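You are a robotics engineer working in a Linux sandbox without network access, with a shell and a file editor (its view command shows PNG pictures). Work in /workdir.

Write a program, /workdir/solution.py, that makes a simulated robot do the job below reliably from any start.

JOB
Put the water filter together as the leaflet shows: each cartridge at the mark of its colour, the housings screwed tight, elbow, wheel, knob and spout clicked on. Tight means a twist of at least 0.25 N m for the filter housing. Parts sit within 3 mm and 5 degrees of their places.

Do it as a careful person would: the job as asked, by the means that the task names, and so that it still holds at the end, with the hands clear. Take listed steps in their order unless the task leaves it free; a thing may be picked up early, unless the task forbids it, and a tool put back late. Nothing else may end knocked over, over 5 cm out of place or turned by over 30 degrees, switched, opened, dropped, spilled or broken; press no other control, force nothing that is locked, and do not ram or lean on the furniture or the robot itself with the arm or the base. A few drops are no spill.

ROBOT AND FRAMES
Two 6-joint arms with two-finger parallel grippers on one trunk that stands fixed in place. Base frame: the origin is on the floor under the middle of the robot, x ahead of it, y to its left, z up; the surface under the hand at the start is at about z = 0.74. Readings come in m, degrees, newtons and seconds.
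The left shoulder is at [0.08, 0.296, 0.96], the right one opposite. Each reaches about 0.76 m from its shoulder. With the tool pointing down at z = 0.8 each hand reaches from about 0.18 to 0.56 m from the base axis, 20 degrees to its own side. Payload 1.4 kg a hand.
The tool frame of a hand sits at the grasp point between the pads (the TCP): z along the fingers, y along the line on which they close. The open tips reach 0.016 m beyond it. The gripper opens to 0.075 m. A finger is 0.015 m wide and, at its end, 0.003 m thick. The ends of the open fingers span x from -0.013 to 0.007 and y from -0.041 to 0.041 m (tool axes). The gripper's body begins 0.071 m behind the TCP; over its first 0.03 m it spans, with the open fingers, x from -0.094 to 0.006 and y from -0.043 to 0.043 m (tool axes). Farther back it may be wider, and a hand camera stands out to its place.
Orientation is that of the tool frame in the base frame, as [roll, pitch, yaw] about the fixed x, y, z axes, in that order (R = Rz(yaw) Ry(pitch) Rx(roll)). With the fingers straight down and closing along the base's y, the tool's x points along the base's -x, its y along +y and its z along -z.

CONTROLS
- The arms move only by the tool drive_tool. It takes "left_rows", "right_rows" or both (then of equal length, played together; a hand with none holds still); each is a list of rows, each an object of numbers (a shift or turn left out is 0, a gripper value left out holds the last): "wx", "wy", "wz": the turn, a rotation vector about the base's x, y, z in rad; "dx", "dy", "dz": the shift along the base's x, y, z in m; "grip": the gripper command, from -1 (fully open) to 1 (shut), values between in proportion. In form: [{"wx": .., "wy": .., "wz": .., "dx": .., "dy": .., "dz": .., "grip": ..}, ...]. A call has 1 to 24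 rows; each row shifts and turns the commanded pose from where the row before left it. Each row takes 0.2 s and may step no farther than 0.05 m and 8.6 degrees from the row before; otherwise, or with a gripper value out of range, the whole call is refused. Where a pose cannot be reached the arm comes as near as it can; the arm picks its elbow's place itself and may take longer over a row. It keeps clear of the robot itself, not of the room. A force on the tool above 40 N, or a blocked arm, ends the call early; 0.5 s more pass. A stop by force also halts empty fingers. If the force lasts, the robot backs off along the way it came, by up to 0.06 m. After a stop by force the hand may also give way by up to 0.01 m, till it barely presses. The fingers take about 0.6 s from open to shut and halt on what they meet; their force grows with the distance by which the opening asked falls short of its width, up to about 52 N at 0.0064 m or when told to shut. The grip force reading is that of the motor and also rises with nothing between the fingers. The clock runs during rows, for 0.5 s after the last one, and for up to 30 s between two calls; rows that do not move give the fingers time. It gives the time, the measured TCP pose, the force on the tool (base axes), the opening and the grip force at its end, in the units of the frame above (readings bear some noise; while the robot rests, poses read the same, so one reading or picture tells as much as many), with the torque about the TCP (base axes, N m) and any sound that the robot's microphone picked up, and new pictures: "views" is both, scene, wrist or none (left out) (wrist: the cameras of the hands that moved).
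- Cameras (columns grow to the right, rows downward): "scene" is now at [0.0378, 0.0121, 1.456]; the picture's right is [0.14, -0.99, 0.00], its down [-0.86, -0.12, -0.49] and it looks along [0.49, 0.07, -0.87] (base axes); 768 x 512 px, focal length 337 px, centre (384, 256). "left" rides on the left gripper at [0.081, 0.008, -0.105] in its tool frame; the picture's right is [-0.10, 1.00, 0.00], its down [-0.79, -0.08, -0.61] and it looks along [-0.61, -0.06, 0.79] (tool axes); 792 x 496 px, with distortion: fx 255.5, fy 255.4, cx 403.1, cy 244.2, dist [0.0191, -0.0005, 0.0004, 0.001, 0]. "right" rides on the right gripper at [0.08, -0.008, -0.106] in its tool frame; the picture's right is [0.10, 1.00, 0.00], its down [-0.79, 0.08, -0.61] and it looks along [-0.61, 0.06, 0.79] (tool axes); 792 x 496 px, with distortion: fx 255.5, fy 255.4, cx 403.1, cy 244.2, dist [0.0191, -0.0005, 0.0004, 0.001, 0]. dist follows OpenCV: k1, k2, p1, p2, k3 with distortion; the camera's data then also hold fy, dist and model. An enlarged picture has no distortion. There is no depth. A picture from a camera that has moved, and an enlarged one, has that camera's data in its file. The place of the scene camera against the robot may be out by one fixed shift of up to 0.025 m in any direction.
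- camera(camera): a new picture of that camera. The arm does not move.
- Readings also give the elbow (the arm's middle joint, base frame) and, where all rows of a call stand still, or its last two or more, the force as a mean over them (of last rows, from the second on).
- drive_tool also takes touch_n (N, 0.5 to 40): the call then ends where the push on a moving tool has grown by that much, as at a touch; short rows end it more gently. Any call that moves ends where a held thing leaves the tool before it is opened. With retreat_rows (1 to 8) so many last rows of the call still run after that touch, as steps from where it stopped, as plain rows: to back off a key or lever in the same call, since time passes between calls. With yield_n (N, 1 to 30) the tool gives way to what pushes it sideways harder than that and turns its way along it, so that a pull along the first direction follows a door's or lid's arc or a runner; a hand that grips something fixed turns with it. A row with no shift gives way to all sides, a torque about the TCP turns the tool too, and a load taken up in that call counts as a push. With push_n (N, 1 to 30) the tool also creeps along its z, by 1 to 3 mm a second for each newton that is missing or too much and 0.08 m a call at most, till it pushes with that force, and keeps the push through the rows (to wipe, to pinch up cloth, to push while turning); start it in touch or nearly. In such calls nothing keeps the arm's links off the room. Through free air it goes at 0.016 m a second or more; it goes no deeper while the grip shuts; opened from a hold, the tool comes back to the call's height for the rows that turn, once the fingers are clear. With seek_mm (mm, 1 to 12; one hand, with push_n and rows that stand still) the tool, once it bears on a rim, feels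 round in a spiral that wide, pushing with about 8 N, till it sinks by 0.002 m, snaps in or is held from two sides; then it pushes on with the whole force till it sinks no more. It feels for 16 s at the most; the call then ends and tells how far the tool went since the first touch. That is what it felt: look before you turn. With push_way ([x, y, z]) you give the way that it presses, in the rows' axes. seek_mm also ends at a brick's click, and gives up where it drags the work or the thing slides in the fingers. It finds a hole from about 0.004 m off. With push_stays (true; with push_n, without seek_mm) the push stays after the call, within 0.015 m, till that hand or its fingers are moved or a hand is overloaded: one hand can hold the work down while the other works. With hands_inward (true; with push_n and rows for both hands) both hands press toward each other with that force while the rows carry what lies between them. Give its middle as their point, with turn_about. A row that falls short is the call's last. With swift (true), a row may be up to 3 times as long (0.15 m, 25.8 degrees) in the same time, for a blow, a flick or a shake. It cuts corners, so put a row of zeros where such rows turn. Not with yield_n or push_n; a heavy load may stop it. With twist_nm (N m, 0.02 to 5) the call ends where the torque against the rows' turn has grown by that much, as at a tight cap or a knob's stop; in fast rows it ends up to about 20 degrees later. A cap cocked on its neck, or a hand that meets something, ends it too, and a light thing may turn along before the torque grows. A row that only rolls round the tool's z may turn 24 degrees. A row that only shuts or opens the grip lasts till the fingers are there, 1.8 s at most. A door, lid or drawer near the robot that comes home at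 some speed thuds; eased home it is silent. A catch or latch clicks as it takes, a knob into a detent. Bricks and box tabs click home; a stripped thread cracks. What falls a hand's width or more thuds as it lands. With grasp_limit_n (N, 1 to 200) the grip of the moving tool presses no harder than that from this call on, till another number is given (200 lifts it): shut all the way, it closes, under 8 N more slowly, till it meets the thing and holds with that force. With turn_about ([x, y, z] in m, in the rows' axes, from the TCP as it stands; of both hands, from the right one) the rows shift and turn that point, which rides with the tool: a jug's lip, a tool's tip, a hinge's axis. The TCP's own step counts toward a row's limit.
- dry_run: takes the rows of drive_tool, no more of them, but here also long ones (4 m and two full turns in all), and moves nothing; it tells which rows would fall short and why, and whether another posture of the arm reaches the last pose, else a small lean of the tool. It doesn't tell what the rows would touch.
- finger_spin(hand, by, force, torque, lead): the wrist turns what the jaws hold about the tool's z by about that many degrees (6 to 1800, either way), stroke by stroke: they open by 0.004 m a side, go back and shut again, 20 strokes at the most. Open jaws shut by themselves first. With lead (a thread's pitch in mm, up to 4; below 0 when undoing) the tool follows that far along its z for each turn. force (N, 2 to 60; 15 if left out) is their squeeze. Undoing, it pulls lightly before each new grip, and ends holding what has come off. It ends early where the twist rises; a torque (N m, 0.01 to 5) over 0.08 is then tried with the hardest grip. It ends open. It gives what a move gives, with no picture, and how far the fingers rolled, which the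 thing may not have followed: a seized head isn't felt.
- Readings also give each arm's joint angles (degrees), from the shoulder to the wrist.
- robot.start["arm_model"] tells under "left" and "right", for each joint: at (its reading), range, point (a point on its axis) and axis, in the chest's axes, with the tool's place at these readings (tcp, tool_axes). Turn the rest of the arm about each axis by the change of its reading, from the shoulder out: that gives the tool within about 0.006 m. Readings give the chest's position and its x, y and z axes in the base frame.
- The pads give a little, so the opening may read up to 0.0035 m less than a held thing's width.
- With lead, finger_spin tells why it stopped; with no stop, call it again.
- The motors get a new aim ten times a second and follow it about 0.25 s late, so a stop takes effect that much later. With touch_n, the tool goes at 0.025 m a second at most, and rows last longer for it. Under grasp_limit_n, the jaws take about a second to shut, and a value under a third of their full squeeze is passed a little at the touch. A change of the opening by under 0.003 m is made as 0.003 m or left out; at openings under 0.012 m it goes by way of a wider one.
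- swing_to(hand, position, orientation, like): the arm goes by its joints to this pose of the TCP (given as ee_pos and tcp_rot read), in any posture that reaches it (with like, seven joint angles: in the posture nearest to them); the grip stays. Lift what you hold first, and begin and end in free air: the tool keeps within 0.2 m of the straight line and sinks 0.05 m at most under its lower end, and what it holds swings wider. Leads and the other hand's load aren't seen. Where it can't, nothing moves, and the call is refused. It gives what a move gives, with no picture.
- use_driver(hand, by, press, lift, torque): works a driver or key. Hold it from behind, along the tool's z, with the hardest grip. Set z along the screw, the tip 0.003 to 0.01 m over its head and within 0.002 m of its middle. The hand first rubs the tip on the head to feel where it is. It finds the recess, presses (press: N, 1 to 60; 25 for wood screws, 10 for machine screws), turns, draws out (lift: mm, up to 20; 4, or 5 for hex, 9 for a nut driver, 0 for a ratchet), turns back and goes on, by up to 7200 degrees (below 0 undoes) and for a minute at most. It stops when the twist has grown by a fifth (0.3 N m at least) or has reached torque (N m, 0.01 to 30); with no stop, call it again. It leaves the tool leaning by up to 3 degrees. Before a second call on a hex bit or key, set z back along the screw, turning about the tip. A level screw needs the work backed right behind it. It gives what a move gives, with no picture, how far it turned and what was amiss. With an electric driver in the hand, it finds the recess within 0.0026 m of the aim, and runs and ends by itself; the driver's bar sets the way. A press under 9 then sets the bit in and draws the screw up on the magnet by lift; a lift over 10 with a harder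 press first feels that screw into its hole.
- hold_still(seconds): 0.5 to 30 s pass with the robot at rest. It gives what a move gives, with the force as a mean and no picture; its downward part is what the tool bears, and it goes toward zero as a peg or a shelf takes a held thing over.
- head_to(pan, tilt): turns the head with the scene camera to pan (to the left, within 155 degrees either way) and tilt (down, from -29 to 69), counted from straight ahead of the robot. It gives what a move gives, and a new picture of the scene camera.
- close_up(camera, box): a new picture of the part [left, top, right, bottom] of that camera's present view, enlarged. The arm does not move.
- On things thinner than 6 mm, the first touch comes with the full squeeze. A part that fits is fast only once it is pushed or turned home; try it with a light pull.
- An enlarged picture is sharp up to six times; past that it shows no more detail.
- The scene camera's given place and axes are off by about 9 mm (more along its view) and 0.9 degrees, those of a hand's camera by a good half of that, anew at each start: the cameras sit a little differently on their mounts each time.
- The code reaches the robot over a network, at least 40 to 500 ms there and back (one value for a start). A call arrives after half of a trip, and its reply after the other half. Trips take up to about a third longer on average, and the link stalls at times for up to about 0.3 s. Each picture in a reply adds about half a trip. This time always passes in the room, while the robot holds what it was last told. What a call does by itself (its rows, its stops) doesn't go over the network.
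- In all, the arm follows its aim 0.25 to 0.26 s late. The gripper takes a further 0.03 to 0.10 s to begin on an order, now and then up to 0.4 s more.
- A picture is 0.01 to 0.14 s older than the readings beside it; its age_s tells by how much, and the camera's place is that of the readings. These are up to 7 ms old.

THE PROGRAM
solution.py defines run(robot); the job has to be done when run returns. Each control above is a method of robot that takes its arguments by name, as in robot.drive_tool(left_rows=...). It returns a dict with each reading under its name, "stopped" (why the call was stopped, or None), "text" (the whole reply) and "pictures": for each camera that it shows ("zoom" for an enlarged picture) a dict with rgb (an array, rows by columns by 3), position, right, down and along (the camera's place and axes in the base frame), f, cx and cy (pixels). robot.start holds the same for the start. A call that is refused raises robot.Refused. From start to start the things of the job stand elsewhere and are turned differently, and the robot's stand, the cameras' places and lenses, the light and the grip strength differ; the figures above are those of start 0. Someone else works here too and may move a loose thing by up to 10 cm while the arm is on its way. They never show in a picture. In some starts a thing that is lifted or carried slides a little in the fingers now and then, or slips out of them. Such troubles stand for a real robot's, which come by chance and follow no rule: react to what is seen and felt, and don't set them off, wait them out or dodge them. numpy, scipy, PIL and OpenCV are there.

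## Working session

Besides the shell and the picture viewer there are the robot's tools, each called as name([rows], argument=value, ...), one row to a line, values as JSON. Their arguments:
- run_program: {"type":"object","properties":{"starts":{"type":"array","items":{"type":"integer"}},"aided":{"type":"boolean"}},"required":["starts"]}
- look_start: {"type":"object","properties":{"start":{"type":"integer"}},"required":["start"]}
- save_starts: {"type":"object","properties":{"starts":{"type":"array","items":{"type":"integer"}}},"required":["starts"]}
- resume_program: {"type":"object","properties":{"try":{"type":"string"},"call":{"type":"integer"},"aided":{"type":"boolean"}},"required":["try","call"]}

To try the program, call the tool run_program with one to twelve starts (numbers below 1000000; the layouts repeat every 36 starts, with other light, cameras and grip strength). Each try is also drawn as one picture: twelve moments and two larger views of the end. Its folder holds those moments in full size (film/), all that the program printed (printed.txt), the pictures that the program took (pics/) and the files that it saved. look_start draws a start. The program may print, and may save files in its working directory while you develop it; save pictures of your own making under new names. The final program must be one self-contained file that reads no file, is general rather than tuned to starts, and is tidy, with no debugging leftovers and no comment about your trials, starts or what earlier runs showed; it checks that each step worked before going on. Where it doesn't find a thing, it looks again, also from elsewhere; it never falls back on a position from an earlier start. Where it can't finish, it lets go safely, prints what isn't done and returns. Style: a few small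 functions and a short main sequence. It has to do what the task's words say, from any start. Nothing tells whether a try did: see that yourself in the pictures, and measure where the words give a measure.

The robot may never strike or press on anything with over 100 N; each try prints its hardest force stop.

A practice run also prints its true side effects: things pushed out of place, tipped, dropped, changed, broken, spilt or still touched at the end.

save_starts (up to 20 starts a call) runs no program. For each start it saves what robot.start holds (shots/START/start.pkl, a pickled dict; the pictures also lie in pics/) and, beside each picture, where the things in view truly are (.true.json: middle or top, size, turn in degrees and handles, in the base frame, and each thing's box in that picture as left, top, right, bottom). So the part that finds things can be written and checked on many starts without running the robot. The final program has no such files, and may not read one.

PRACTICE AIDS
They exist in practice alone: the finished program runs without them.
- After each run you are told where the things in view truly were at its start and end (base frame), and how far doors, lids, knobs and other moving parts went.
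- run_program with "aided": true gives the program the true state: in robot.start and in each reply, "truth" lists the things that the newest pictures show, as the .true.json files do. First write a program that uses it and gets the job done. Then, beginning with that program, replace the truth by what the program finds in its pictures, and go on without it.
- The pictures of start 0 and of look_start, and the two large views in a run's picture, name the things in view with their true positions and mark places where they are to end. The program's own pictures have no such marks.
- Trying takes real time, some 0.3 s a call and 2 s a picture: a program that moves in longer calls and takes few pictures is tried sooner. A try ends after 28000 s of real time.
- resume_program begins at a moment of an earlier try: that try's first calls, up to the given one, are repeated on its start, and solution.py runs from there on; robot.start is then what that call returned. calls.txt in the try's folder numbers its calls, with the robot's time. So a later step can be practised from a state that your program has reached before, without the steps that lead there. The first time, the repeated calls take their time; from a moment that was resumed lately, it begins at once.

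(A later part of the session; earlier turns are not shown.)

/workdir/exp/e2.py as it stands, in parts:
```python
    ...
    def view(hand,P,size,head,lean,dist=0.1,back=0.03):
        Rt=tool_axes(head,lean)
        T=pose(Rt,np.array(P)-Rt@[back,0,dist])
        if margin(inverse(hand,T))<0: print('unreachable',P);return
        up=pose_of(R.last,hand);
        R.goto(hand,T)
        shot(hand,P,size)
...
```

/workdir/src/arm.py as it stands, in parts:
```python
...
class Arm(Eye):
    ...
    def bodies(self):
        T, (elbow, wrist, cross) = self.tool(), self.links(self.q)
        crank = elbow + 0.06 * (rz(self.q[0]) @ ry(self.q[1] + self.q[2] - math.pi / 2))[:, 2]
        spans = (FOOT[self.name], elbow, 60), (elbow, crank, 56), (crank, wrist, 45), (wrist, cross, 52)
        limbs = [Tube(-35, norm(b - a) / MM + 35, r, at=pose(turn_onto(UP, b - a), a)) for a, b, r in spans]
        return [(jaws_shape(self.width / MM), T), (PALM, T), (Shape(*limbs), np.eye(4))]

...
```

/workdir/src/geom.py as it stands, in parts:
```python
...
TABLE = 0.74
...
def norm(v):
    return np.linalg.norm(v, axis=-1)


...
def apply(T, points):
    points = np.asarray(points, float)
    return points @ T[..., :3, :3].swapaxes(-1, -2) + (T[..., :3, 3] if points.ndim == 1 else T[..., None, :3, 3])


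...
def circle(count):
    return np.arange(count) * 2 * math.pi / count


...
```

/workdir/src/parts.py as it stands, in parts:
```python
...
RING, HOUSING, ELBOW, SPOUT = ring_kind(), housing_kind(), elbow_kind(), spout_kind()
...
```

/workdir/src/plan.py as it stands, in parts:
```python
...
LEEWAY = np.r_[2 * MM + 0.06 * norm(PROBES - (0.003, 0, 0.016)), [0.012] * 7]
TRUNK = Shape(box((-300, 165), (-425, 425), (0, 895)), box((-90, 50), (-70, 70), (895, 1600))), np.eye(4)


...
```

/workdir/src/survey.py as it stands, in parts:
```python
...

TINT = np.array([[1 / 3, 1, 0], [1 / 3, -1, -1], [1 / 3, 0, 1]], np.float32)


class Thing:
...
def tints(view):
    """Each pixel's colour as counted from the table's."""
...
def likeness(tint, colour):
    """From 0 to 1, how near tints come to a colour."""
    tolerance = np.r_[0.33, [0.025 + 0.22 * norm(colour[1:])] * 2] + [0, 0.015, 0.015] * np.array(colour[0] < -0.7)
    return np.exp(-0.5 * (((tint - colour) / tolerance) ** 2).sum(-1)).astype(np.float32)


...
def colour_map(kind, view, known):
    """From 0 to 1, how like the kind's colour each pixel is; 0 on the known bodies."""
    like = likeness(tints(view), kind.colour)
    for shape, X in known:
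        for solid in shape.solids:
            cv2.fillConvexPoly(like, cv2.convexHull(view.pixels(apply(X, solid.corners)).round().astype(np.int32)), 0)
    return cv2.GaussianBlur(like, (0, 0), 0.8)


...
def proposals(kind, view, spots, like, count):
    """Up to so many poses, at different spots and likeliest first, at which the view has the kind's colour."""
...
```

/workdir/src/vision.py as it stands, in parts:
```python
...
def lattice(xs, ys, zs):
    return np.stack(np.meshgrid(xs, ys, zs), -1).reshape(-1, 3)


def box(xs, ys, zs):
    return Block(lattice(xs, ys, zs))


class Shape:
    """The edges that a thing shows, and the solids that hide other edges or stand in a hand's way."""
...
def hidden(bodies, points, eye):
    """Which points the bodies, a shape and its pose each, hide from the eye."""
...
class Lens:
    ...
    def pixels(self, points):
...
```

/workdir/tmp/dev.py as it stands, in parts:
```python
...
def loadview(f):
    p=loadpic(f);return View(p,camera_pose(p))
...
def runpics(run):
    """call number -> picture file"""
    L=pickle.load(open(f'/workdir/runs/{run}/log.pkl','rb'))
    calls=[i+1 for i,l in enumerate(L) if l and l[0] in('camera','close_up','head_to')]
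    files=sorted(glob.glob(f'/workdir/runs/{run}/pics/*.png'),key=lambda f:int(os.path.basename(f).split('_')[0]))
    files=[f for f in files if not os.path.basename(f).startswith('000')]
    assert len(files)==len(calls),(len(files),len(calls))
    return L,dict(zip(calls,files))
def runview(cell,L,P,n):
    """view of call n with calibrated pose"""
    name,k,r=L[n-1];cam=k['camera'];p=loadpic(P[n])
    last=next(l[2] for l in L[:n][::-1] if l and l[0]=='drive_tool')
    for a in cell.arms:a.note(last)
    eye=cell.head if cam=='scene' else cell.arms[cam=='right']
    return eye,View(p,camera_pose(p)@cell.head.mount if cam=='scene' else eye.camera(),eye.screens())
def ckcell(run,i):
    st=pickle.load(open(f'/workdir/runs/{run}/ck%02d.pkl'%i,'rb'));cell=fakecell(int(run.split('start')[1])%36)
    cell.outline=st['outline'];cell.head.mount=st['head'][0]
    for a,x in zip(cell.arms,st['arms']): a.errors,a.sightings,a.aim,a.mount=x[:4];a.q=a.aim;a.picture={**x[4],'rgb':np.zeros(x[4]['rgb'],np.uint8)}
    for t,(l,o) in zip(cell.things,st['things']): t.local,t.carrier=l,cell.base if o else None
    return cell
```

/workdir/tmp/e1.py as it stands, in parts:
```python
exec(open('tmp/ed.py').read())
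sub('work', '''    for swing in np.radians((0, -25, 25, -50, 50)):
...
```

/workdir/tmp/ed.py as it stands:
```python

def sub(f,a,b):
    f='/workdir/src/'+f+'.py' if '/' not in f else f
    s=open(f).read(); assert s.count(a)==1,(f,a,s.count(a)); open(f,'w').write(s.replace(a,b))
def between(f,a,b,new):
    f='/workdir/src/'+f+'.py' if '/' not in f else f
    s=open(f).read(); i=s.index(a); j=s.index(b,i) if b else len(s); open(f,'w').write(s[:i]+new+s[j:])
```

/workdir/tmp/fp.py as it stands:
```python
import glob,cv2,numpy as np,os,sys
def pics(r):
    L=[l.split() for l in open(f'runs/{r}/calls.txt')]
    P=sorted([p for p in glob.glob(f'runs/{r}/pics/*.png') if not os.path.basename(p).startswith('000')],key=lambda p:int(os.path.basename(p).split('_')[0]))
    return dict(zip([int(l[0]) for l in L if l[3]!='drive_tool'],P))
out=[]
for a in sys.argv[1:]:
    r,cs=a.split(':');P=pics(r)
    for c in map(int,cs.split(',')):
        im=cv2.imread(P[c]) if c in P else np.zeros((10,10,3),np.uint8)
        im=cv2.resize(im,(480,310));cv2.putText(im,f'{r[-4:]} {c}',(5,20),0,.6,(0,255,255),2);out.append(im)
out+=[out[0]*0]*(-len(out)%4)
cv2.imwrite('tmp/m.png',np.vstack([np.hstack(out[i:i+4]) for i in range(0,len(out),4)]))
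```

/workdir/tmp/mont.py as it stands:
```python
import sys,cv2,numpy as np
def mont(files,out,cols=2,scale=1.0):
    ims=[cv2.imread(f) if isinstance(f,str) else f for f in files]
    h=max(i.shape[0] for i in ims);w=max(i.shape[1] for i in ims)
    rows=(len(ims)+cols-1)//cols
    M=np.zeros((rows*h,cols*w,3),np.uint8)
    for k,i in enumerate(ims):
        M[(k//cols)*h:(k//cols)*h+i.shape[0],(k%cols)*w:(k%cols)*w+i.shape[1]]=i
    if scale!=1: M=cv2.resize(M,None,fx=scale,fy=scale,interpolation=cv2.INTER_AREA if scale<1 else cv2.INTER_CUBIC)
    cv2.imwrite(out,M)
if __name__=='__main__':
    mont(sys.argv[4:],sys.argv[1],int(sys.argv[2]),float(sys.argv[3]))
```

View /workdir/tmp/m.png

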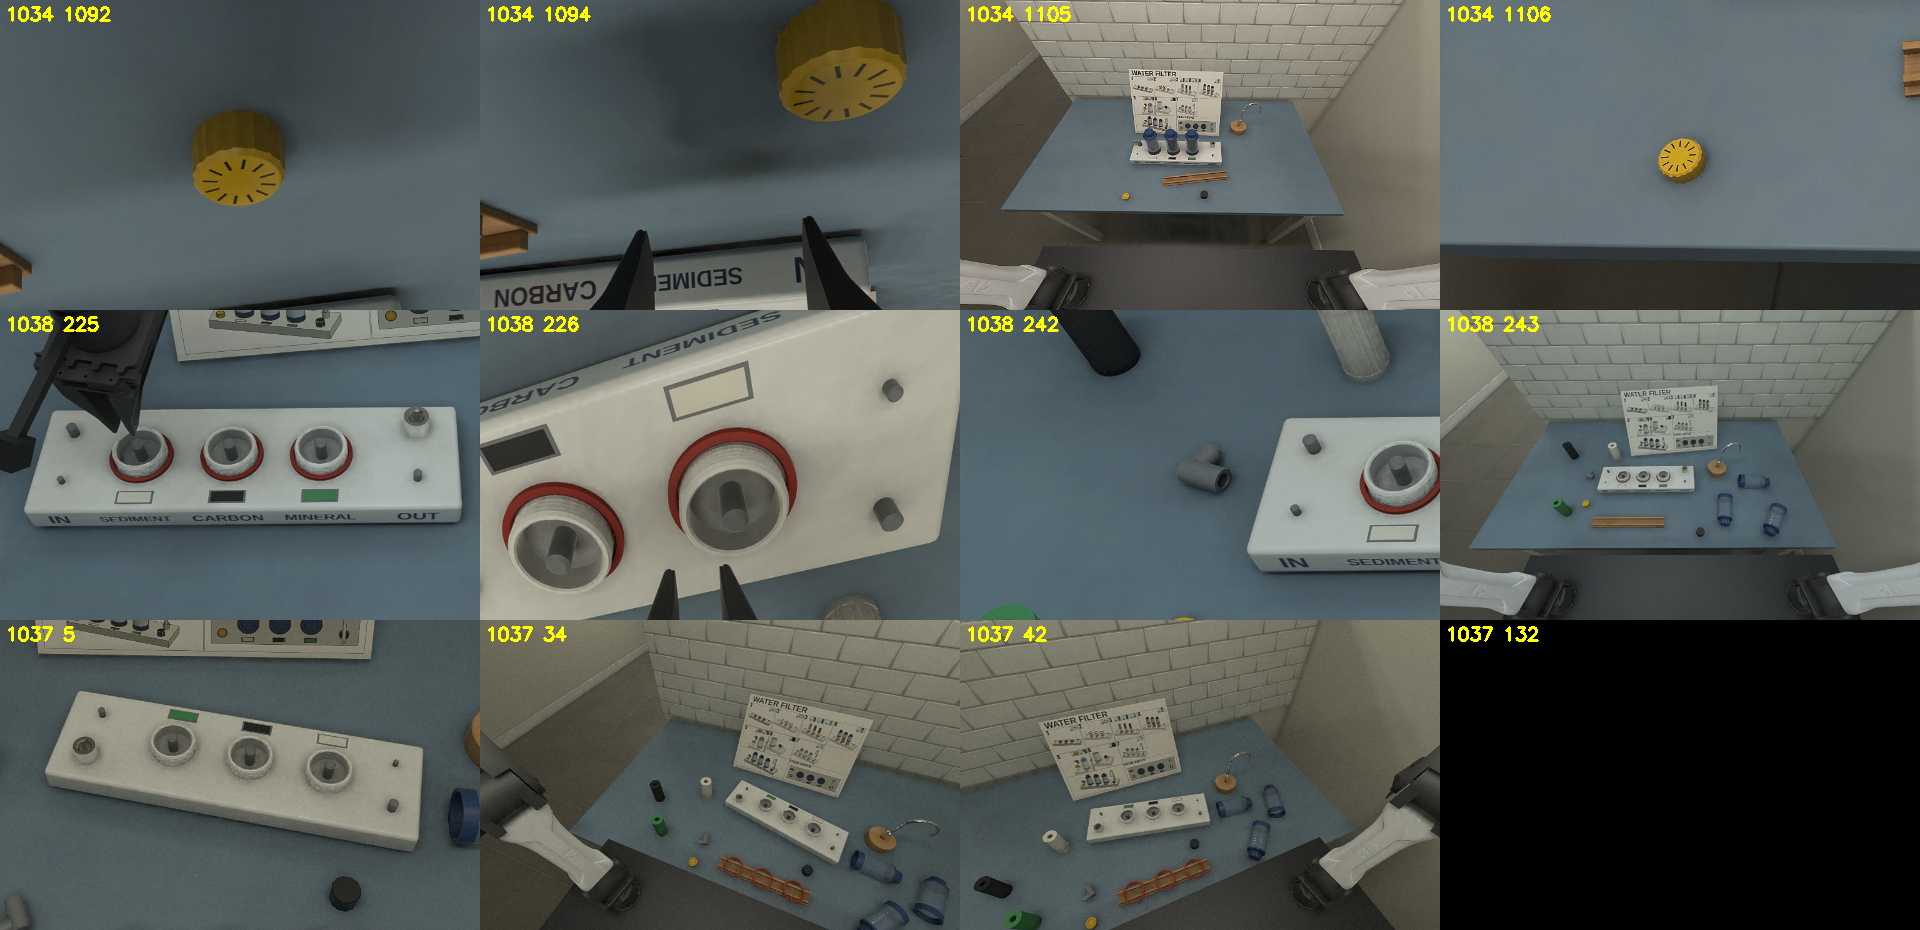

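```bash
cd /workdir && sed -n '131,150p' runs/042_start1037/calls.txt | tr '\n' ';'; python tmp/fp.py 042_start1037:4,9,10,11,12,13,14,15,35,36,43,44,108,109,110,117
```

```text
131 145.5 s head_to;132 150.6 s drive_tool;133 150.7 s camera;134 150.9 s close_up;135 151.6 s close_up;136 152.3 s close_up;137 153.0 s close_up;138 153.7 s close_up;139 154.4 s close_up;140 160.3 s drive_tool;141 160.3 s close_up;142 160.5 s close_up;143 160.8 s close_up;144 160.9 s close_up;145 161.1 s close_up;146 161.3 s close_up;147 161.4 s close_up;148 161.6 s close_up;149 161.8 s close_up;150 162.0 s close_up;
```

View /workdir/tmp/m.png

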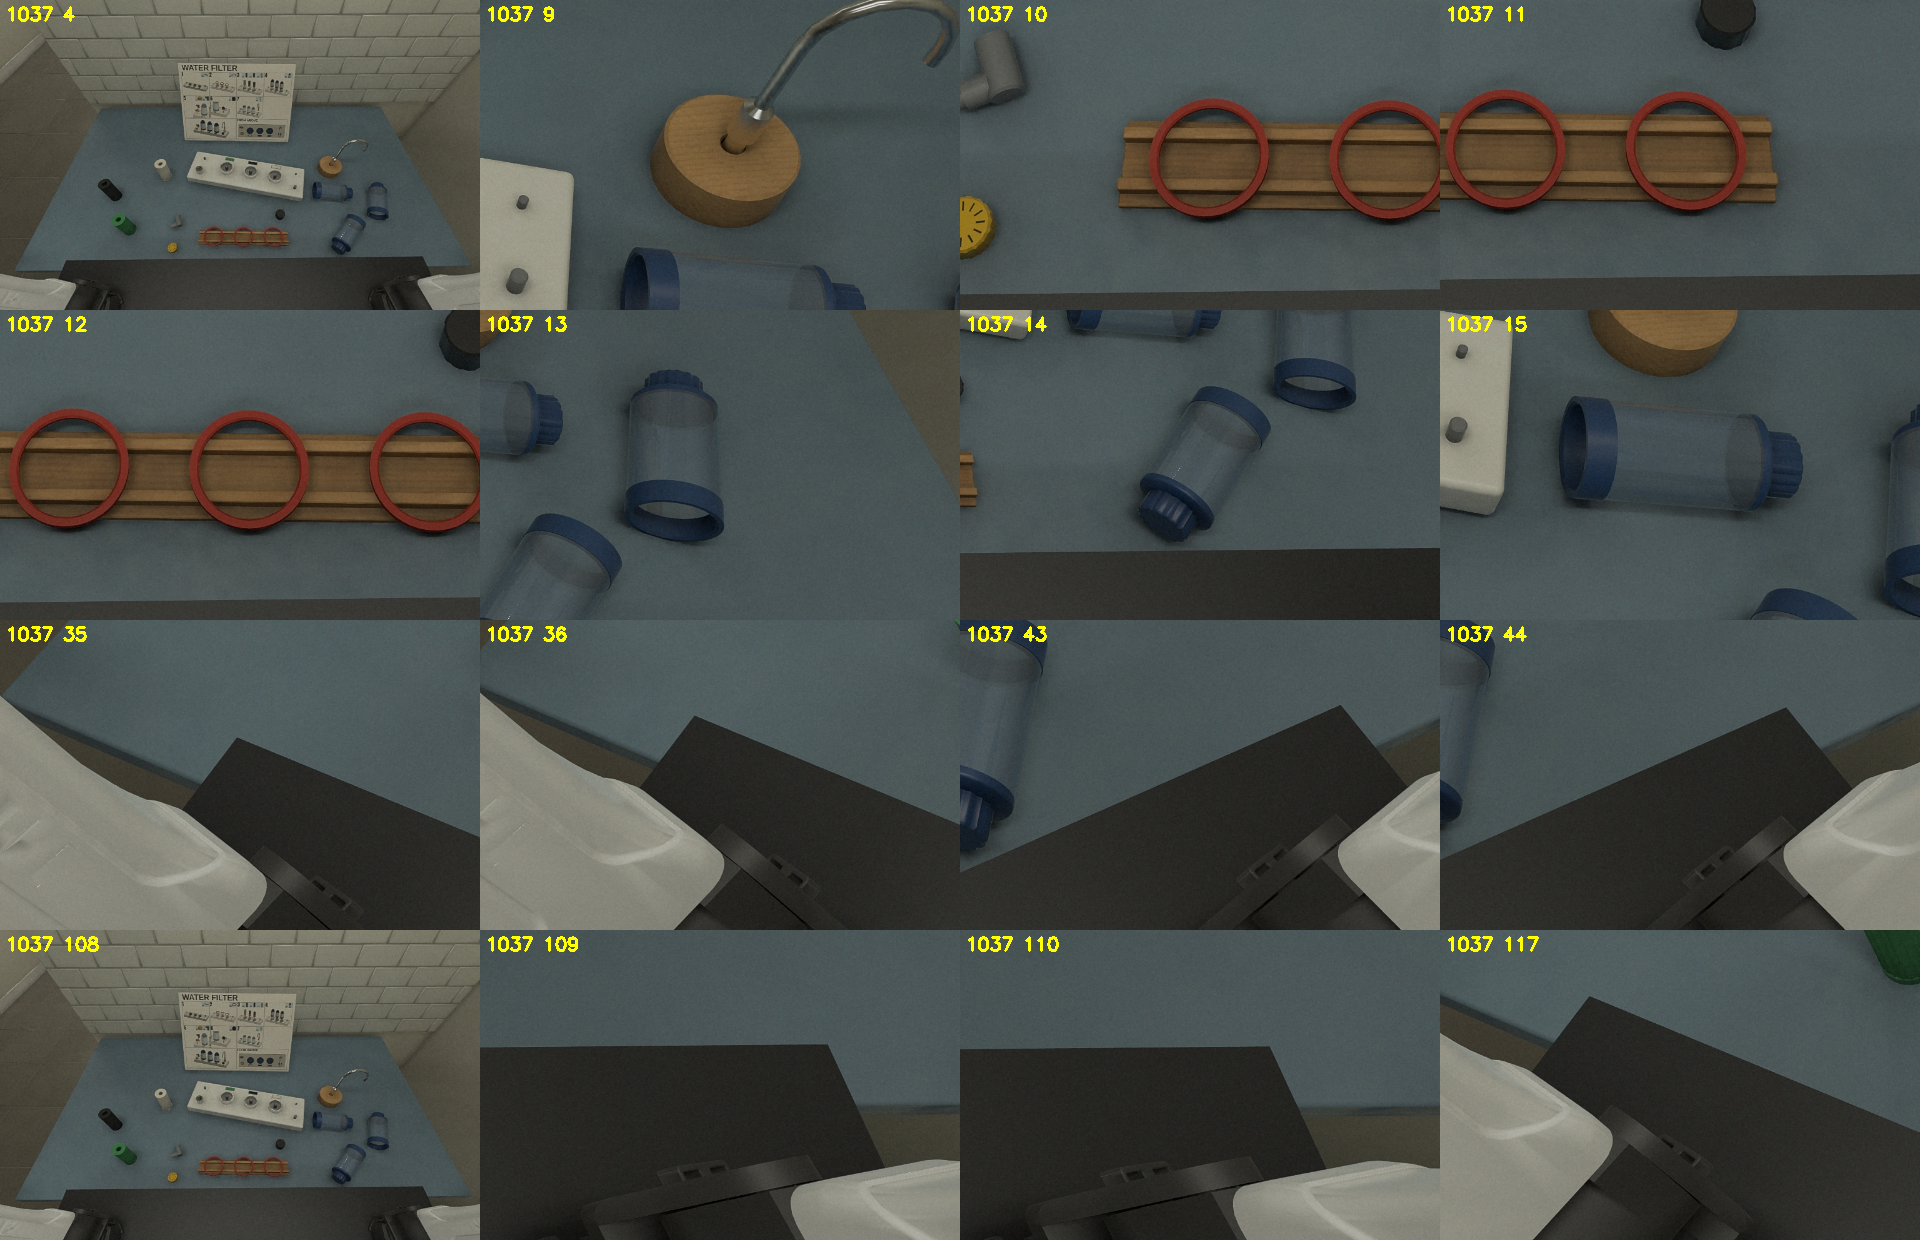

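```bash
cd /workdir; cat tmp/dev.py | head -70; cat runs/042_start1037/pics/005_scene.json
```

```text
import json,pickle,glob,sys,time,os
for f in ('geom','vision','parts','arm','survey','plan','work','job'):
    if os.path.exists(f'/workdir/src/{f}.py'): exec(compile(open(f'/workdir/src/{f}.py').read(),f,'exec'))
sys.path.insert(0,'/workdir/tmp')
from mont import mont
np.set_printoptions(precision=2,suppress=True,linewidth=200)
def loadpic(f):
    p=json.load(open(f.replace('.png','.json')));p['rgb']=cv2.imread(f)[:,:,::-1].copy();return p
def loadview(f):
    p=loadpic(f);return View(p,camera_pose(p))
def draw(view,shape,X,im=None,k=1):
    t=Trace(view,shape,X,X[:3,3],gap=5)
    if im is None:
        im=view.rgb[:,:,::-1].copy()
        if k!=1: im=cv2.resize(im,None,fx=k,fy=k,interpolation=cv2.INTER_CUBIC)
    o,c=t.match(2)
    for uv,oo,cc in zip(t.uv,o,c):
        cv2.circle(im,tuple((((uv+0.5)*k-0.5)*8).round().astype(int)),8,(0,255,0) if abs(oo)<1.3 and cc>.3 else (0,0,255),-1,cv2.LINE_AA,3)
    return im
from scipy.spatial import cKDTree
def bundle(maker,D,keys,views,Xs,iters=8,spread=doubt(8,2.5),reaches=None,guess=None,sig=2.0):
    D=dict(D);Xs=list(Xs);guess=guess or list(Xs)
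    for it in range(iters):
        reach=(reaches or [12,10,8,6,4,3,2,2,2,2,2,2])[it]
        S=maker(D);Ss=[maker({**D,k:D[k]+0.01}) for k in keys]
        H=np.eye(len(keys))/sig**2;g=np.zeros(len(keys));keep=[];res=[]
        for i,v in enumerate(views):
            piv=Xs[i][:3,3]
            t=Trace(v,S,Xs[i],piv);o,c=t.match(reach)
            Jd=np.zeros((len(o),len(keys)))
            for j,s in enumerate(Ss):
                t2=Trace(v,s,Xs[i],piv)
                d,ix=cKDTree(np.c_[t2.points,t2.normal*1e-3]).query(np.c_[t.points,t.normal*1e-3])
                Jd[:,j]=np.where(d<1e-4,((t2.uv[ix]-t.uv)*t.normal).sum(1)/0.01,0)
            w=c/(1+(o/(0.5*reach))**2)**2
            P=np.linalg.inv(spread@spread.T)
            A=t.J.T@(t.J*w[:,None])+P;Bm=t.J.T@(Jd*w[:,None]);b=t.J.T@(w*o)-P@step_between(guess[i],Xs[i],piv)
            Ai=np.linalg.inv(A)
            H+=Jd.T@(Jd*w[:,None])-Bm.T@Ai@Bm;g+=Jd.T@(w*o)-Bm.T@Ai@b
            keep.append((Ai,Bm,b,piv));res.append(np.mean((abs(o)<1)&(c>.3)))
        dd=np.linalg.solve(H,g)
        for j,k in enumerate(keys):D[k]+=dd[j]
        for i,(Ai,Bm,b,piv) in enumerate(keep): Xs[i]=nudged(Xs[i],Ai@(b-Bm@dd),piv)
    sd=np.sqrt(np.diag(np.linalg.inv(H)))
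    print('share',np.array(res));print(', '.join('%s=%.2f(%.2f)'%(k,D[k],s) for k,s in zip(keys,sd)))
    return D,Xs
class Fake:
    def __init__(s,n): s.start=pickle.load(open(f'/workdir/shots/{n}/start.pkl','rb'))
def fakecell(n,run=None):
    cell=Cell(Fake(n))
    if run:
        th,ar=pickle.load(open(f'/workdir/runs/{run}/cell.pkl','rb'))[:2]
        for t,(_,X) in zip(cell.things,th): t.local=X
    for arm in cell.arms:
        arm.q=arm.aim=arm.joints(pose(tool_axes(1.4*SIDE[arm.name]),(0.12,0.58*SIDE[arm.name],1.0)))
    return cell

def truthcell(n):
    cell=fakecell(n);th={}
    for c in ('scene','left','right'):
        for t in json.load(open(f'/workdir/shots/{n}/pics/000_{c}.true.json'))['things']: th[(t['name'],tuple(t['centre']))]=t
    names={'filter base':[cell.base],'sealing ring':list(cell.rings),'sediment cartridge':cell.cartridges[:1],'carbon cartridge':cell.cartridges[1:2],'mineral cartridge':cell.cartridges[2:],
      'filter housing':list(cell.housings),'inlet elbow':[cell.elbow],'month wheel':[cell.wheel],'flow knob':[cell.knob],'swan neck spout':[cell.spout],'seal rest':[cell.rest],'spout block':[cell.block],'water filter leaflet':[cell.leaflet]}
    for (name,c),t in th.items():
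        x=names[name].pop(0);k=x.kind;yaw=t['yaw']*DEG;c=np.array(c)
        if k is SPOUT:
            d=rz(yaw-math.pi/2)[:,0];x.local=pose(rz(yaw-math.pi/2),(c-0.0415*d)*[1,1,0]+UP*TABLE)@shift(-1.3,0,4)@pose(ry(4*DEG));continue
        if k is LEAFLET: x.local=pose(rz(yaw),c*[1,1,0]+UP*TABLE)@shift(0,-96,0);continue
        if t['tilt']>45 and k is ELBOW:
            lie=k.lies[1];assert lie[2,1]<-.9;R=rz(yaw+math.pi)
{"position": [0.051, -0.0001, 1.4682], "right": [-0.0011, -1.0, 0.0], "down": [-0.7977, 0.0009, -0.6031], "along": [0.6031, -0.0007, -0.7977], "f": 369.0, "cx": 384.0, "cy": 256.0, "age_s": 0.027}
```

```bash
cd /workdir && cat > tmp/e3.py <<'EOF'
exec(open('tmp/ed.py').read())
sub('plan','''TRUNK = Shape(box((-300, 165), (-425, 425), (0, 895)), box((-90, 50), (-70, 70), (895, 1600))), np.eye(4)
''','''TRUNK = Shape(box((-300, 165), (-425, 425), (0, 895)), box((-90, 50), (-70, 70), (895, 1600))), np.eye(4)
''')
sub('survey','''TINT = np.array([[1 / 3, 1, 0], [1 / 3, -1, -1], [1 / 3, 0, 1]], np.float32)
''','''TINT = np.array([[1 / 3, 1, 0], [1 / 3, -1, -1], [1 / 3, 0, 1]], np.float32)
STAND = Shape(box((0, 155), (-425, 425), (700, 895))), np.eye(4)
''')
EOF
python tmp/e3.py; cat > tmp/t111.py <<'EOF'
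exec(open('/workdir/tmp/dev.py').read())
ims=[]
for r in sorted(glob.glob('/workdir/runs/042_start*')):
    f=sorted(glob.glob(r+'/pics/00[3-6]_scene.png'))[-1]
    v=loadview(f);im=v.rgb[:,:,::-1].copy()
    spots=lattice(np.arange(.1,.3,.004),np.arange(-.7,.7,.004),TABLE)
    h=hidden([STAND],spots,v.eye)
    for u in v.pixels(spots[h]).round().astype(int): cv2.circle(im,tuple(map(int,u)),0,(0,0,255),-1)
    ims.append(im[330:])
cv2.imwrite('/workdir/tmp/m.png',np.vstack([np.hstack(ims[i:i+2]) for i in range(0,12,2)]))
EOF
python tmp/t111.py
```

```text
(no output)
```

View /workdir/tmp/m.png

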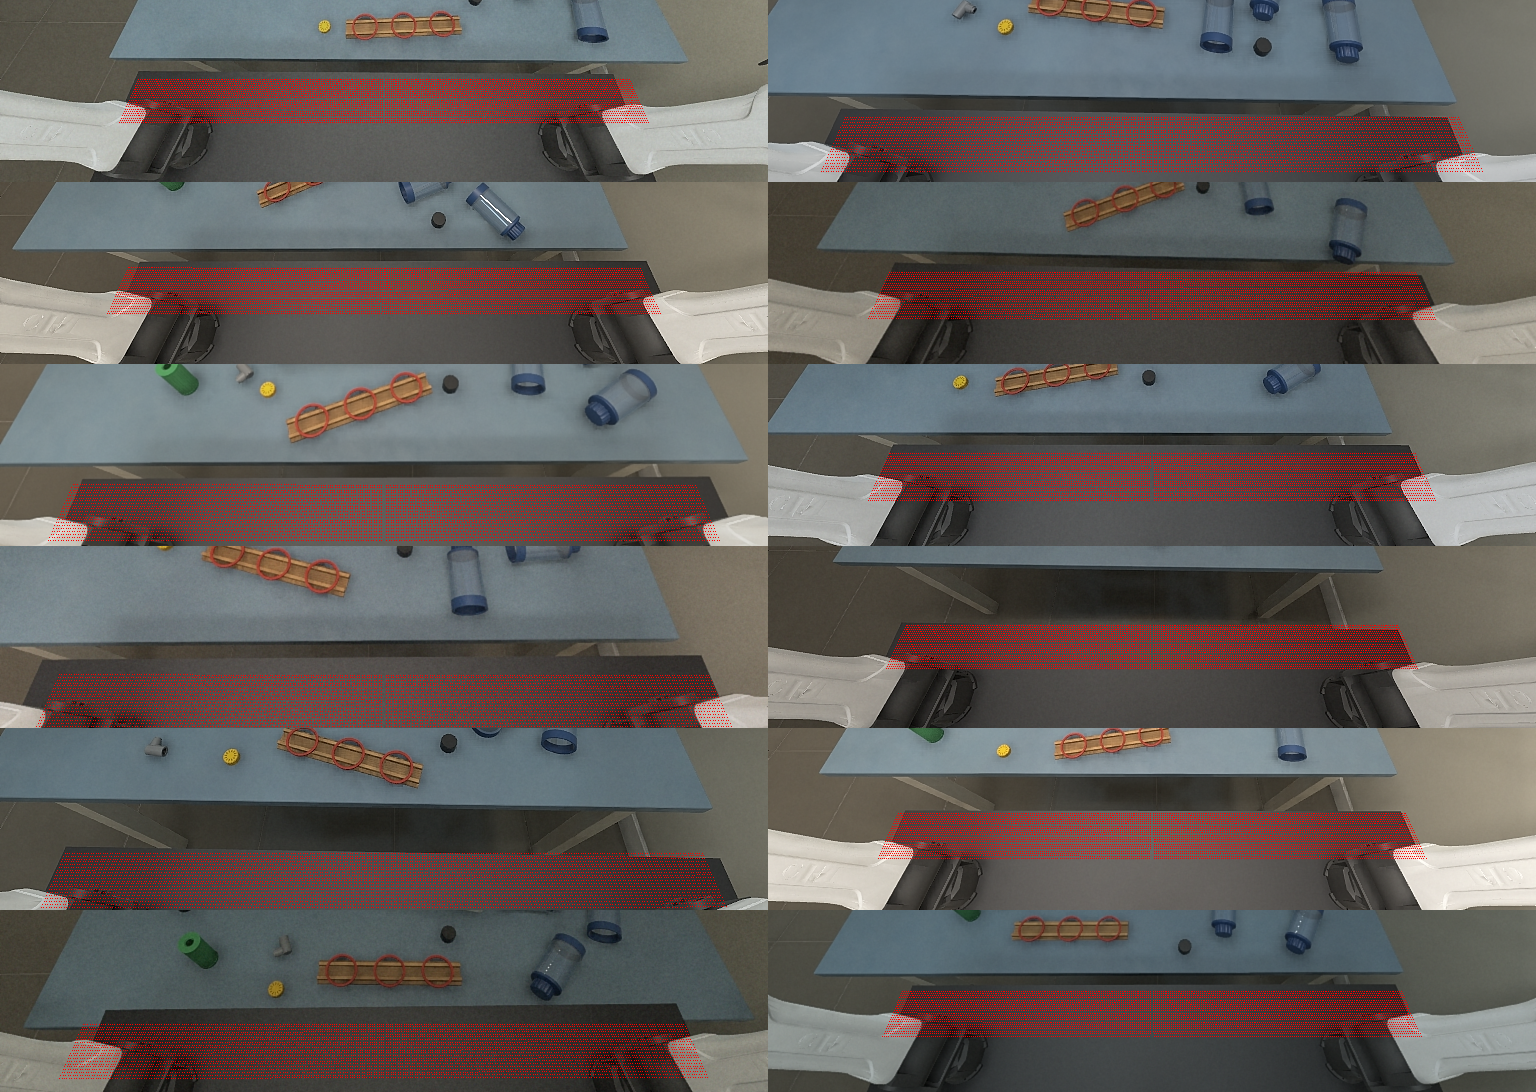

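```bash
cd /workdir && cat > tmp/e4.py <<'EOF'
exec(open('tmp/ed.py').read())
sub('survey','''STAND = Shape(box((0, 155), (-425, 425), (700, 895))), np.eye(4)
''','')
sub('survey','''    """From 0 to 1, how like the kind's colour each pixel is; 0 on the known bodies."""
    like = likeness(tints(view), kind.colour)
''','''    """From 0 to 1, how like the kind's colour each pixel is; 0 on the known bodies and on areas too wide for it."""
    like = likeness(tints(view), kind.colour)
    if not kind.large:
        square = np.ones([int(0.1 * view.f[0] / (view.eye[2] - TABLE))] * 2)
        like = (like - cv2.morphologyEx(cv2.blur(like, (7, 7)), cv2.MORPH_OPEN, square)).clip(0)
''')
EOF
python tmp/e4.py; sed -n '70,140p' tmp/dev.py
```

```text
            lie=k.lies[1];assert lie[2,1]<-.9;R=rz(yaw+math.pi)
        elif t['tilt']>45:
            lie=k.lies[1];R=rz(yaw-bearing(lie[:3,2]))
        else: lie=k.lies[0];R=rz(yaw)
        x.local=pose(R,c*[1,1,0]+UP*(TABLE+(0.014 if k is RING else 0)))@lie
    if cell.block.local is None and cell.spout.local is not None: cell.block.local=pose(p=cell.spout.X[:3,3]*[1,1,0]+UP*TABLE)
    if cell.leaflet.local is None: cell.leaflet.local=pose(rz(-math.pi/2),cell.base.X[:3,3]+[0.17,0,0])
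    cell.outline=ConvexHull([(0.21,0.74),(0.21,-0.57),(0.93,0.74),(0.93,-0.57)]).equations
    return cell

def loadcell(run,name='cell.pkl'):
    cell=fakecell(int(run.split('start')[1])%36);th,ar,cell.outline=pickle.load(open(f'/workdir/runs/{run}/{name}','rb'))
    for t,(_,X) in zip(cell.things,th): t.local=X
    for a,x in zip(cell.arms,ar): a.errors,a.q,a.width,a.mount=x;a.aim=a.q
    return cell
def desc(T):
    h = np.cross(T[:3, 1], UP)
    return 'h%.0f l%.0f' % (bearing(h) / DEG, math.atan2(T[:3, 2] @ unit(h), -T[2, 2]) / DEG)
import re
def runpics(run):
    """call number -> picture file"""
    L=pickle.load(open(f'/workdir/runs/{run}/log.pkl','rb'))
    calls=[i+1 for i,l in enumerate(L) if l and l[0] in('camera','close_up','head_to')]
    files=sorted(glob.glob(f'/workdir/runs/{run}/pics/*.png'),key=lambda f:int(os.path.basename(f).split('_')[0]))
    files=[f for f in files if not os.path.basename(f).startswith('000')]
    assert len(files)==len(calls),(len(files),len(calls))
    return L,dict(zip(calls,files))
def runview(cell,L,P,n):
    """view of call n with calibrated pose"""
    name,k,r=L[n-1];cam=k['camera'];p=loadpic(P[n])
    last=next(l[2] for l in L[:n][::-1] if l and l[0]=='drive_tool')
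    for a in cell.arms:a.note(last)
    eye=cell.head if cam=='scene' else cell.arms[cam=='right']
    return eye,View(p,camera_pose(p)@cell.head.mount if cam=='scene' else eye.camera(),eye.screens())
def ckcell(run,i):
    st=pickle.load(open(f'/workdir/runs/{run}/ck%02d.pkl'%i,'rb'));cell=fakecell(int(run.split('start')[1])%36)
    cell.outline=st['outline'];cell.head.mount=st['head'][0]
    for a,x in zip(cell.arms,st['arms']): a.errors,a.sightings,a.aim,a.mount=x[:4];a.q=a.aim;a.picture={**x[4],'rgb':np.zeros(x[4]['rgb'],np.uint8)}
    for t,(l,o) in zip(cell.things,st['things']): t.local,t.carrier=l,cell.base if o else None
    return cell
```

```bash
cd /workdir && cat > tmp/t112.py <<'EOF'
exec(open('/workdir/tmp/dev.py').read())
new=colour_map
def old(kind, view, known):
    like = likeness(tints(view), kind.colour)
    for shape, X in known:
        for solid in shape.solids:
            cv2.fillConvexPoly(like, cv2.convexHull(view.pixels(apply(X, solid.corners)).round().astype(np.int32)), 0)
    return cv2.GaussianBlur(like, (0, 0), 0.8)
runs=[os.path.basename(r) for r in sorted(glob.glob('/workdir/runs/0[34]*_start*')) if os.path.exists(r+'/ck00.pkl') and os.path.exists(r+'/log.pkl')]
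k=int(sys.argv[1]);tot=np.zeros((2,8),int)
for run in runs[k::2]:
    try:
        cell=ckcell(run,0);L,P=runpics(run)
    except Exception as e: print(run,'skip',repr(e)[:50]);continue
    n=[i+1 for i,l in enumerate(L[:12]) if l and l[0]=='camera'][-1]
    _,v=runview(cell,L,P,n);true=[t.local for t in cell.things];txt=''
    for t in cell.things: t.local=None
    for t,X in zip(cell.things,true):
        if X is not None and not t.kind.large and t.kind is not SPOUT:
            backdrops=[o for o in cell.things if o.kind.large and likeness(o.kind.colour,t.kind.colour)<0.15]
            goals=[v.pixels(apply(Y,t.kind.middle)) for u,Y in zip(cell.things,true) if u.kind is t.kind and u.local is None and Y is not None];ranks=[]
            for f in (old,new):
                pr=proposals(t.kind,v,cell.spots(t),f(t.kind,v,cell.bodies(t,*backdrops)+v.screens),6)
                ranks.append(next((i for i,Y in enumerate(pr) if min(norm(v.pixels(apply(Y,t.kind.middle))-g) for g in goals)<14),7))
            tot[0,ranks[0]]+=1;tot[1,ranks[1]]+=1
            if max(ranks): txt+=f' {t.kind.name}{ranks}'
        t.local=X
    if txt: print(run,txt,flush=True)
print(tot)
EOF
(timeout 560 python tmp/t112.py 0 > tmp/o0.txt 2>&1 &  timeout 560 python tmp/t112.py 1 > tmp/o1.txt 2>&1; wait); cat tmp/o0.txt tmp/o1.txt
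```

```text
030_start216  housing[2, 2] housing[1, 1] white cartridge[1, 1] black cartridge[2, 3] green cartridge[2, 2]
030_start218  housing[1, 1] housing[1, 1] black cartridge[4, 3] green cartridge[2, 2]
030_start220  housing[1, 1] white cartridge[5, 2] black cartridge[7, 5] green cartridge[4, 4] knob[4, 0]
030_start222  housing[3, 3] housing[1, 1] black cartridge[1, 1] green cartridge[7, 7]
030_start224  housing[2, 2] housing[1, 1] black cartridge[2, 2] green cartridge[3, 3]
032_start226  housing[1, 1] housing[1, 1] housing[1, 1] black cartridge[5, 1] green cartridge[4, 4]
032_start228  housing[2, 2] housing[2, 2] housing[1, 1] black cartridge[1, 0] green cartridge[4, 4]
032_start230  housing[1, 1] housing[2, 2] housing[2, 2] green cartridge[3, 3]
032_start232  housing[2, 2] white cartridge[0, 1] green cartridge[7, 7]
032_start234  housing[1, 1] housing[2, 2] white cartridge[1, 1] black cartridge[1, 0] green cartridge[7, 7]
032_start236  housing[3, 3] housing[1, 1] green cartridge[2, 2]
034_start238  housing[1, 1] housing[1, 1] black cartridge[2, 2] green cartridge[4, 4]
034_start240  housing[1, 1] black cartridge[7, 3] green cartridge[7, 7]
034_start242  housing[2, 2] housing[1, 1] black cartridge[2, 3] green cartridge[3, 3]
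034_start244  housing[2, 2] housing[1, 1] housing[1, 1] white cartridge[1, 1] green cartridge[3, 3]
034_start246  housing[5, 5] housing[1, 1] black cartridge[1, 1] green cartridge[7, 7]
034_start248  housing[1, 1] housing[1, 1] white cartridge[1, 1] green cartridge[3, 3]
036_start329  housing[3, 3] housing[2, 2] black cartridge[2, 2] green cartridge[5, 4]
036_start338  housing[1, 1] housing[2, 2] black cartridge[1, 1] green cartridge[7, 7]
036_start342  housing[1, 1] housing[1, 1] green cartridge[3, 3]
036_start344  housing[2, 2] housing[1, 1] black cartridge[1, 0] green cartridge[3, 3]
036_start356  housing[5, 5] housing[1, 1] black cartridge[3, 3] green cartridge[2, 2]
036_start358  housing[1, 1] housing[3, 3] housing[1, 1] green cartridge[3, 3] knob[7, 0] elbow[7, 0]
037_start360  housing[2, 2] housing[1, 1] black cartridge[1, 1] green cartridge[7, 7]
037_start362  housing[1, 1] black cartridge[3, 3] green cartridge[2, 2]
037_start364  housing[2, 2] housing[1, 1] black cartridge[5, 2] green cartridge[7, 7] knob[1, 0]
037_start366  housing[2, 2] housing[1, 1] green cartridge[7, 7]
037_start377  housing[1, 1] housing[1, 1] green cartridge[7, 7]
037_start381  housing[2, 2] housing[1, 1] housing[7, 7] white cartridge[1, 1] black cartridge[2, 2] green cartridge[5, 5]
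040_start500  housing[4, 4] housing[1, 1] green cartridge[2, 2]
040_start502  housing[1, 1] housing[4, 4] housing[7, 7] white cartridge[4, 0] black cartridge[4, 3] green cartridge[3, 3] knob[7, 0]
040_start504  housing[2, 2] housing[1, 1] green cartridge[2, 2]
040_start506  green cartridge[4, 4]
040_start508  housing[3, 3] housing[1, 1] black cartridge[5, 1] green cartridge[5, 7] knob[2, 0]
040_start510  housing[2, 2] housing[1, 1] black cartridge[3, 3] green cartridge[7, 7]
041_start504  housing[2, 2] housing[1, 1] black cartridge[1, 0] green cartridge[2, 2]
041_start513  housing[1, 1] housing[1, 1] black cartridge[1, 0] green cartridge[7, 7]
041_start515  black cartridge[7, 0] green cartridge[2, 2]
041_start517  housing[1, 1] housing[1, 1] green cartridge[7, 7]
041_start519  black cartridge[1, 1] green cartridge[7, 7]
041_start521  housing[1, 1] housing[1, 1] green cartridge[7, 7]
[[373  64  36  17  11   9   0  23]
 [385  61  35  22   8   4   0  18]]
030_start217  housing[2, 2] housing[2, 2] black cartridge[4, 4] green cartridge[7, 7]
030_start219  housing[3, 3] housing[2, 2] housing[3, 3] white cartridge[2, 2] black cartridge[2, 2] green cartridge[5, 5]
030_start221  housing[1, 1] housing[2, 2] housing[5, 5] black cartridge[4, 2] green cartridge[7, 7]
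030_start223  housing[3, 3] housing[1, 1] black cartridge[1, 1] green cartridge[5, 5]
030_start225  housing[1, 1] housing[1, 1] white cartridge[1, 1] black cartridge[5, 5] green cartridge[3, 3]
032_start227  housing[1, 1] white cartridge[1, 1] black cartridge[2, 2] green cartridge[3, 3]
032_start229  housing[1, 1] housing[1, 1] black cartridge[1, 0] green cartridge[5, 5]
032_start231  housing[5, 5] housing[4, 4] housing[2, 2] black cartridge[2, 0] green cartridge[7, 7]
032_start233  housing[2, 2] housing[2, 2] housing[1, 1] black cartridge[3, 2] green cartridge[7, 7]
032_start235  housing[1, 1] housing[3, 3] housing[2, 2] black cartridge[1, 0] green cartridge[1, 1]
032_start237  housing[2, 2] housing[1, 1] green cartridge[7, 7]
034_start239  housing[1, 1] housing[1, 1] green cartridge[7, 7]
034_start241  housing[1, 1] housing[1, 1] white cartridge[5, 4] green cartridge[4, 4]
034_start243  housing[1, 1] housing[1, 1] black cartridge[2, 1] green cartridge[3, 3]
034_start245  green cartridge[7, 7] knob[7, 2]
034_start247  housing[2, 2] housing[1, 1] housing[3, 3] black cartridge[1, 0] green cartridge[4, 4]
034_start249  housing[2, 2] housing[7, 7] housing[7, 7] white cartridge[0, 1] black cartridge[2, 2] green cartridge[7, 7]
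036_start332  housing[1, 1] black cartridge[2, 0] green cartridge[3, 3]
036_start341  housing[2, 2] housing[1, 1] housing[1, 1] black cartridge[2, 1] green cartridge[1, 1]
036_start343  housing[1, 1] housing[1, 1] housing[1, 1] white cartridge[1, 1] green cartridge[1, 1]
036_start345  housing[1, 1] housing[2, 2] green cartridge[3, 3]
036_start357  housing[1, 1] housing[2, 2] housing[1, 1] black cartridge[1, 1] green cartridge[4, 4]
036_start359  housing[4, 4] housing[2, 2] housing[3, 3] black cartridge[3, 1] green cartridge[2, 2]
037_start361  housing[1, 1] housing[2, 2] black cartridge[1, 1] green cartridge[5, 5]
037_start363  housing[5, 5] housing[3, 3] housing[2, 2] white cartridge[3, 3] black cartridge[4, 3] green cartridge[3, 5]
037_start365  housing[3, 3] housing[2, 2] white cartridge[1, 1] black cartridge[1, 1] green cartridge[2, 2]
037_start367  housing[2, 2] housing[1, 1] green cartridge[2, 2]
037_start379  housing[2, 2] housing[2, 2] housing[5, 5] white cartridge[1, 1] green cartridge[4, 4]
037_start413  housing[2, 2] housing[1, 1] housing[1, 1] white cartridge[1, 1] black cartridge[3, 2] green cartridge[2, 2]
040_start501  housing[1, 1] housing[7, 7] housing[7, 7] black cartridge[1, 1] green cartridge[3, 3]
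040_start503  housing[1, 1] housing[2, 2] white cartridge[1, 1] black cartridge[2, 0] green cartridge[7, 7]
040_start505  housing[1, 1] housing[2, 2] green cartridge[7, 7]
040_start507  housing[1, 1] housing[7, 7] white cartridge[3, 3] black cartridge[1, 1] green cartridge[4, 4]
040_start509  housing[2, 2] housing[2, 2] black cartridge[7, 0] green cartridge[1, 1]
040_start511  housing[1, 1] green cartridge[1, 1]
041_start512  housing[1, 1] black cartridge[2, 2] green cartridge[5, 5]
041_start514  housing[2, 2] housing[2, 2] housing[1, 1] black cartridge[1, 0] green cartridge[3, 3]
041_start516  housing[1, 1] housing[1, 1] housing[1, 1] black cartridge[4, 0] green cartridge[3, 3]
041_start518  housing[1, 1] housing[1, 1] black cartridge[2, 2] green cartridge[7, 7]
041_start520  housing[1, 1] black cartridge[7, 0] green cartridge[3, 3]
041_start522  housing[3, 3] green cartridge[2, 2]
[[359  65  44  24  11  11   0  19]
 [368  65  43  21   9  11   0  16]]
```

```bash
cd /workdir && cat > tmp/t113.py <<'EOF'
exec(open('/workdir/tmp/dev.py').read())
ims=[]
for run in ('041_start519','040_start501'):
    cell=ckcell(run,0);L,P=runpics(run)
    n=[i+1 for i,l in enumerate(L[:12]) if l and l[0]=='camera'][-1]
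    _,v=runview(cell,L,P,n);true=[t.local for t in cell.things]
    print([(i+1,l[0]) for i,l in enumerate(L[:10])],n)
    for t in cell.things: t.local=None
    for t,X in zip(cell.things,true):
        if t.kind.name in('green cartridge',) or t is cell.housings[1]:
            backdrops=[o for o in cell.things if o.kind.large and likeness(o.kind.colour,t.kind.colour)<0.15]
            like=colour_map(t.kind,v,cell.bodies(t,*backdrops)+v.screens)
            pr=proposals(t.kind,v,cell.spots(t),like,6)
            im=(v.rgb[:,:,::-1]*0.5+like[...,None]*127).astype(np.uint8).copy()
            for i,Y in enumerate(pr): cv2.putText(im,str(i),tuple(map(int,v.pixels(apply(Y,t.kind.middle)))),0,.4,(0,0,255),1)
            cv2.circle(im,tuple(map(int,v.pixels(apply(X,t.kind.middle)))),14,(0,255,255));ims.append(im)
        t.local=X
cv2.imwrite('/workdir/tmp/m.png',np.vstack([np.hstack(ims[:2]),np.hstack(ims[2:])]))
EOF
python tmp/t113.py
```

```text
[(1, 'drive_tool'), (2, 'drive_tool'), (3, 'drive_tool'), (4, 'head_to'), (5, 'camera'), (6, 'close_up'), (7, 'camera'), (8, 'close_up'), (9, 'close_up'), (10, 'close_up')] 7
[(1, 'drive_tool'), (2, 'drive_tool'), (3, 'head_to'), (4, 'camera'), (5, 'close_up'), (6, 'camera'), (7, 'close_up'), (8, 'close_up'), (9, 'close_up'), (10, 'close_up')] 6
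```

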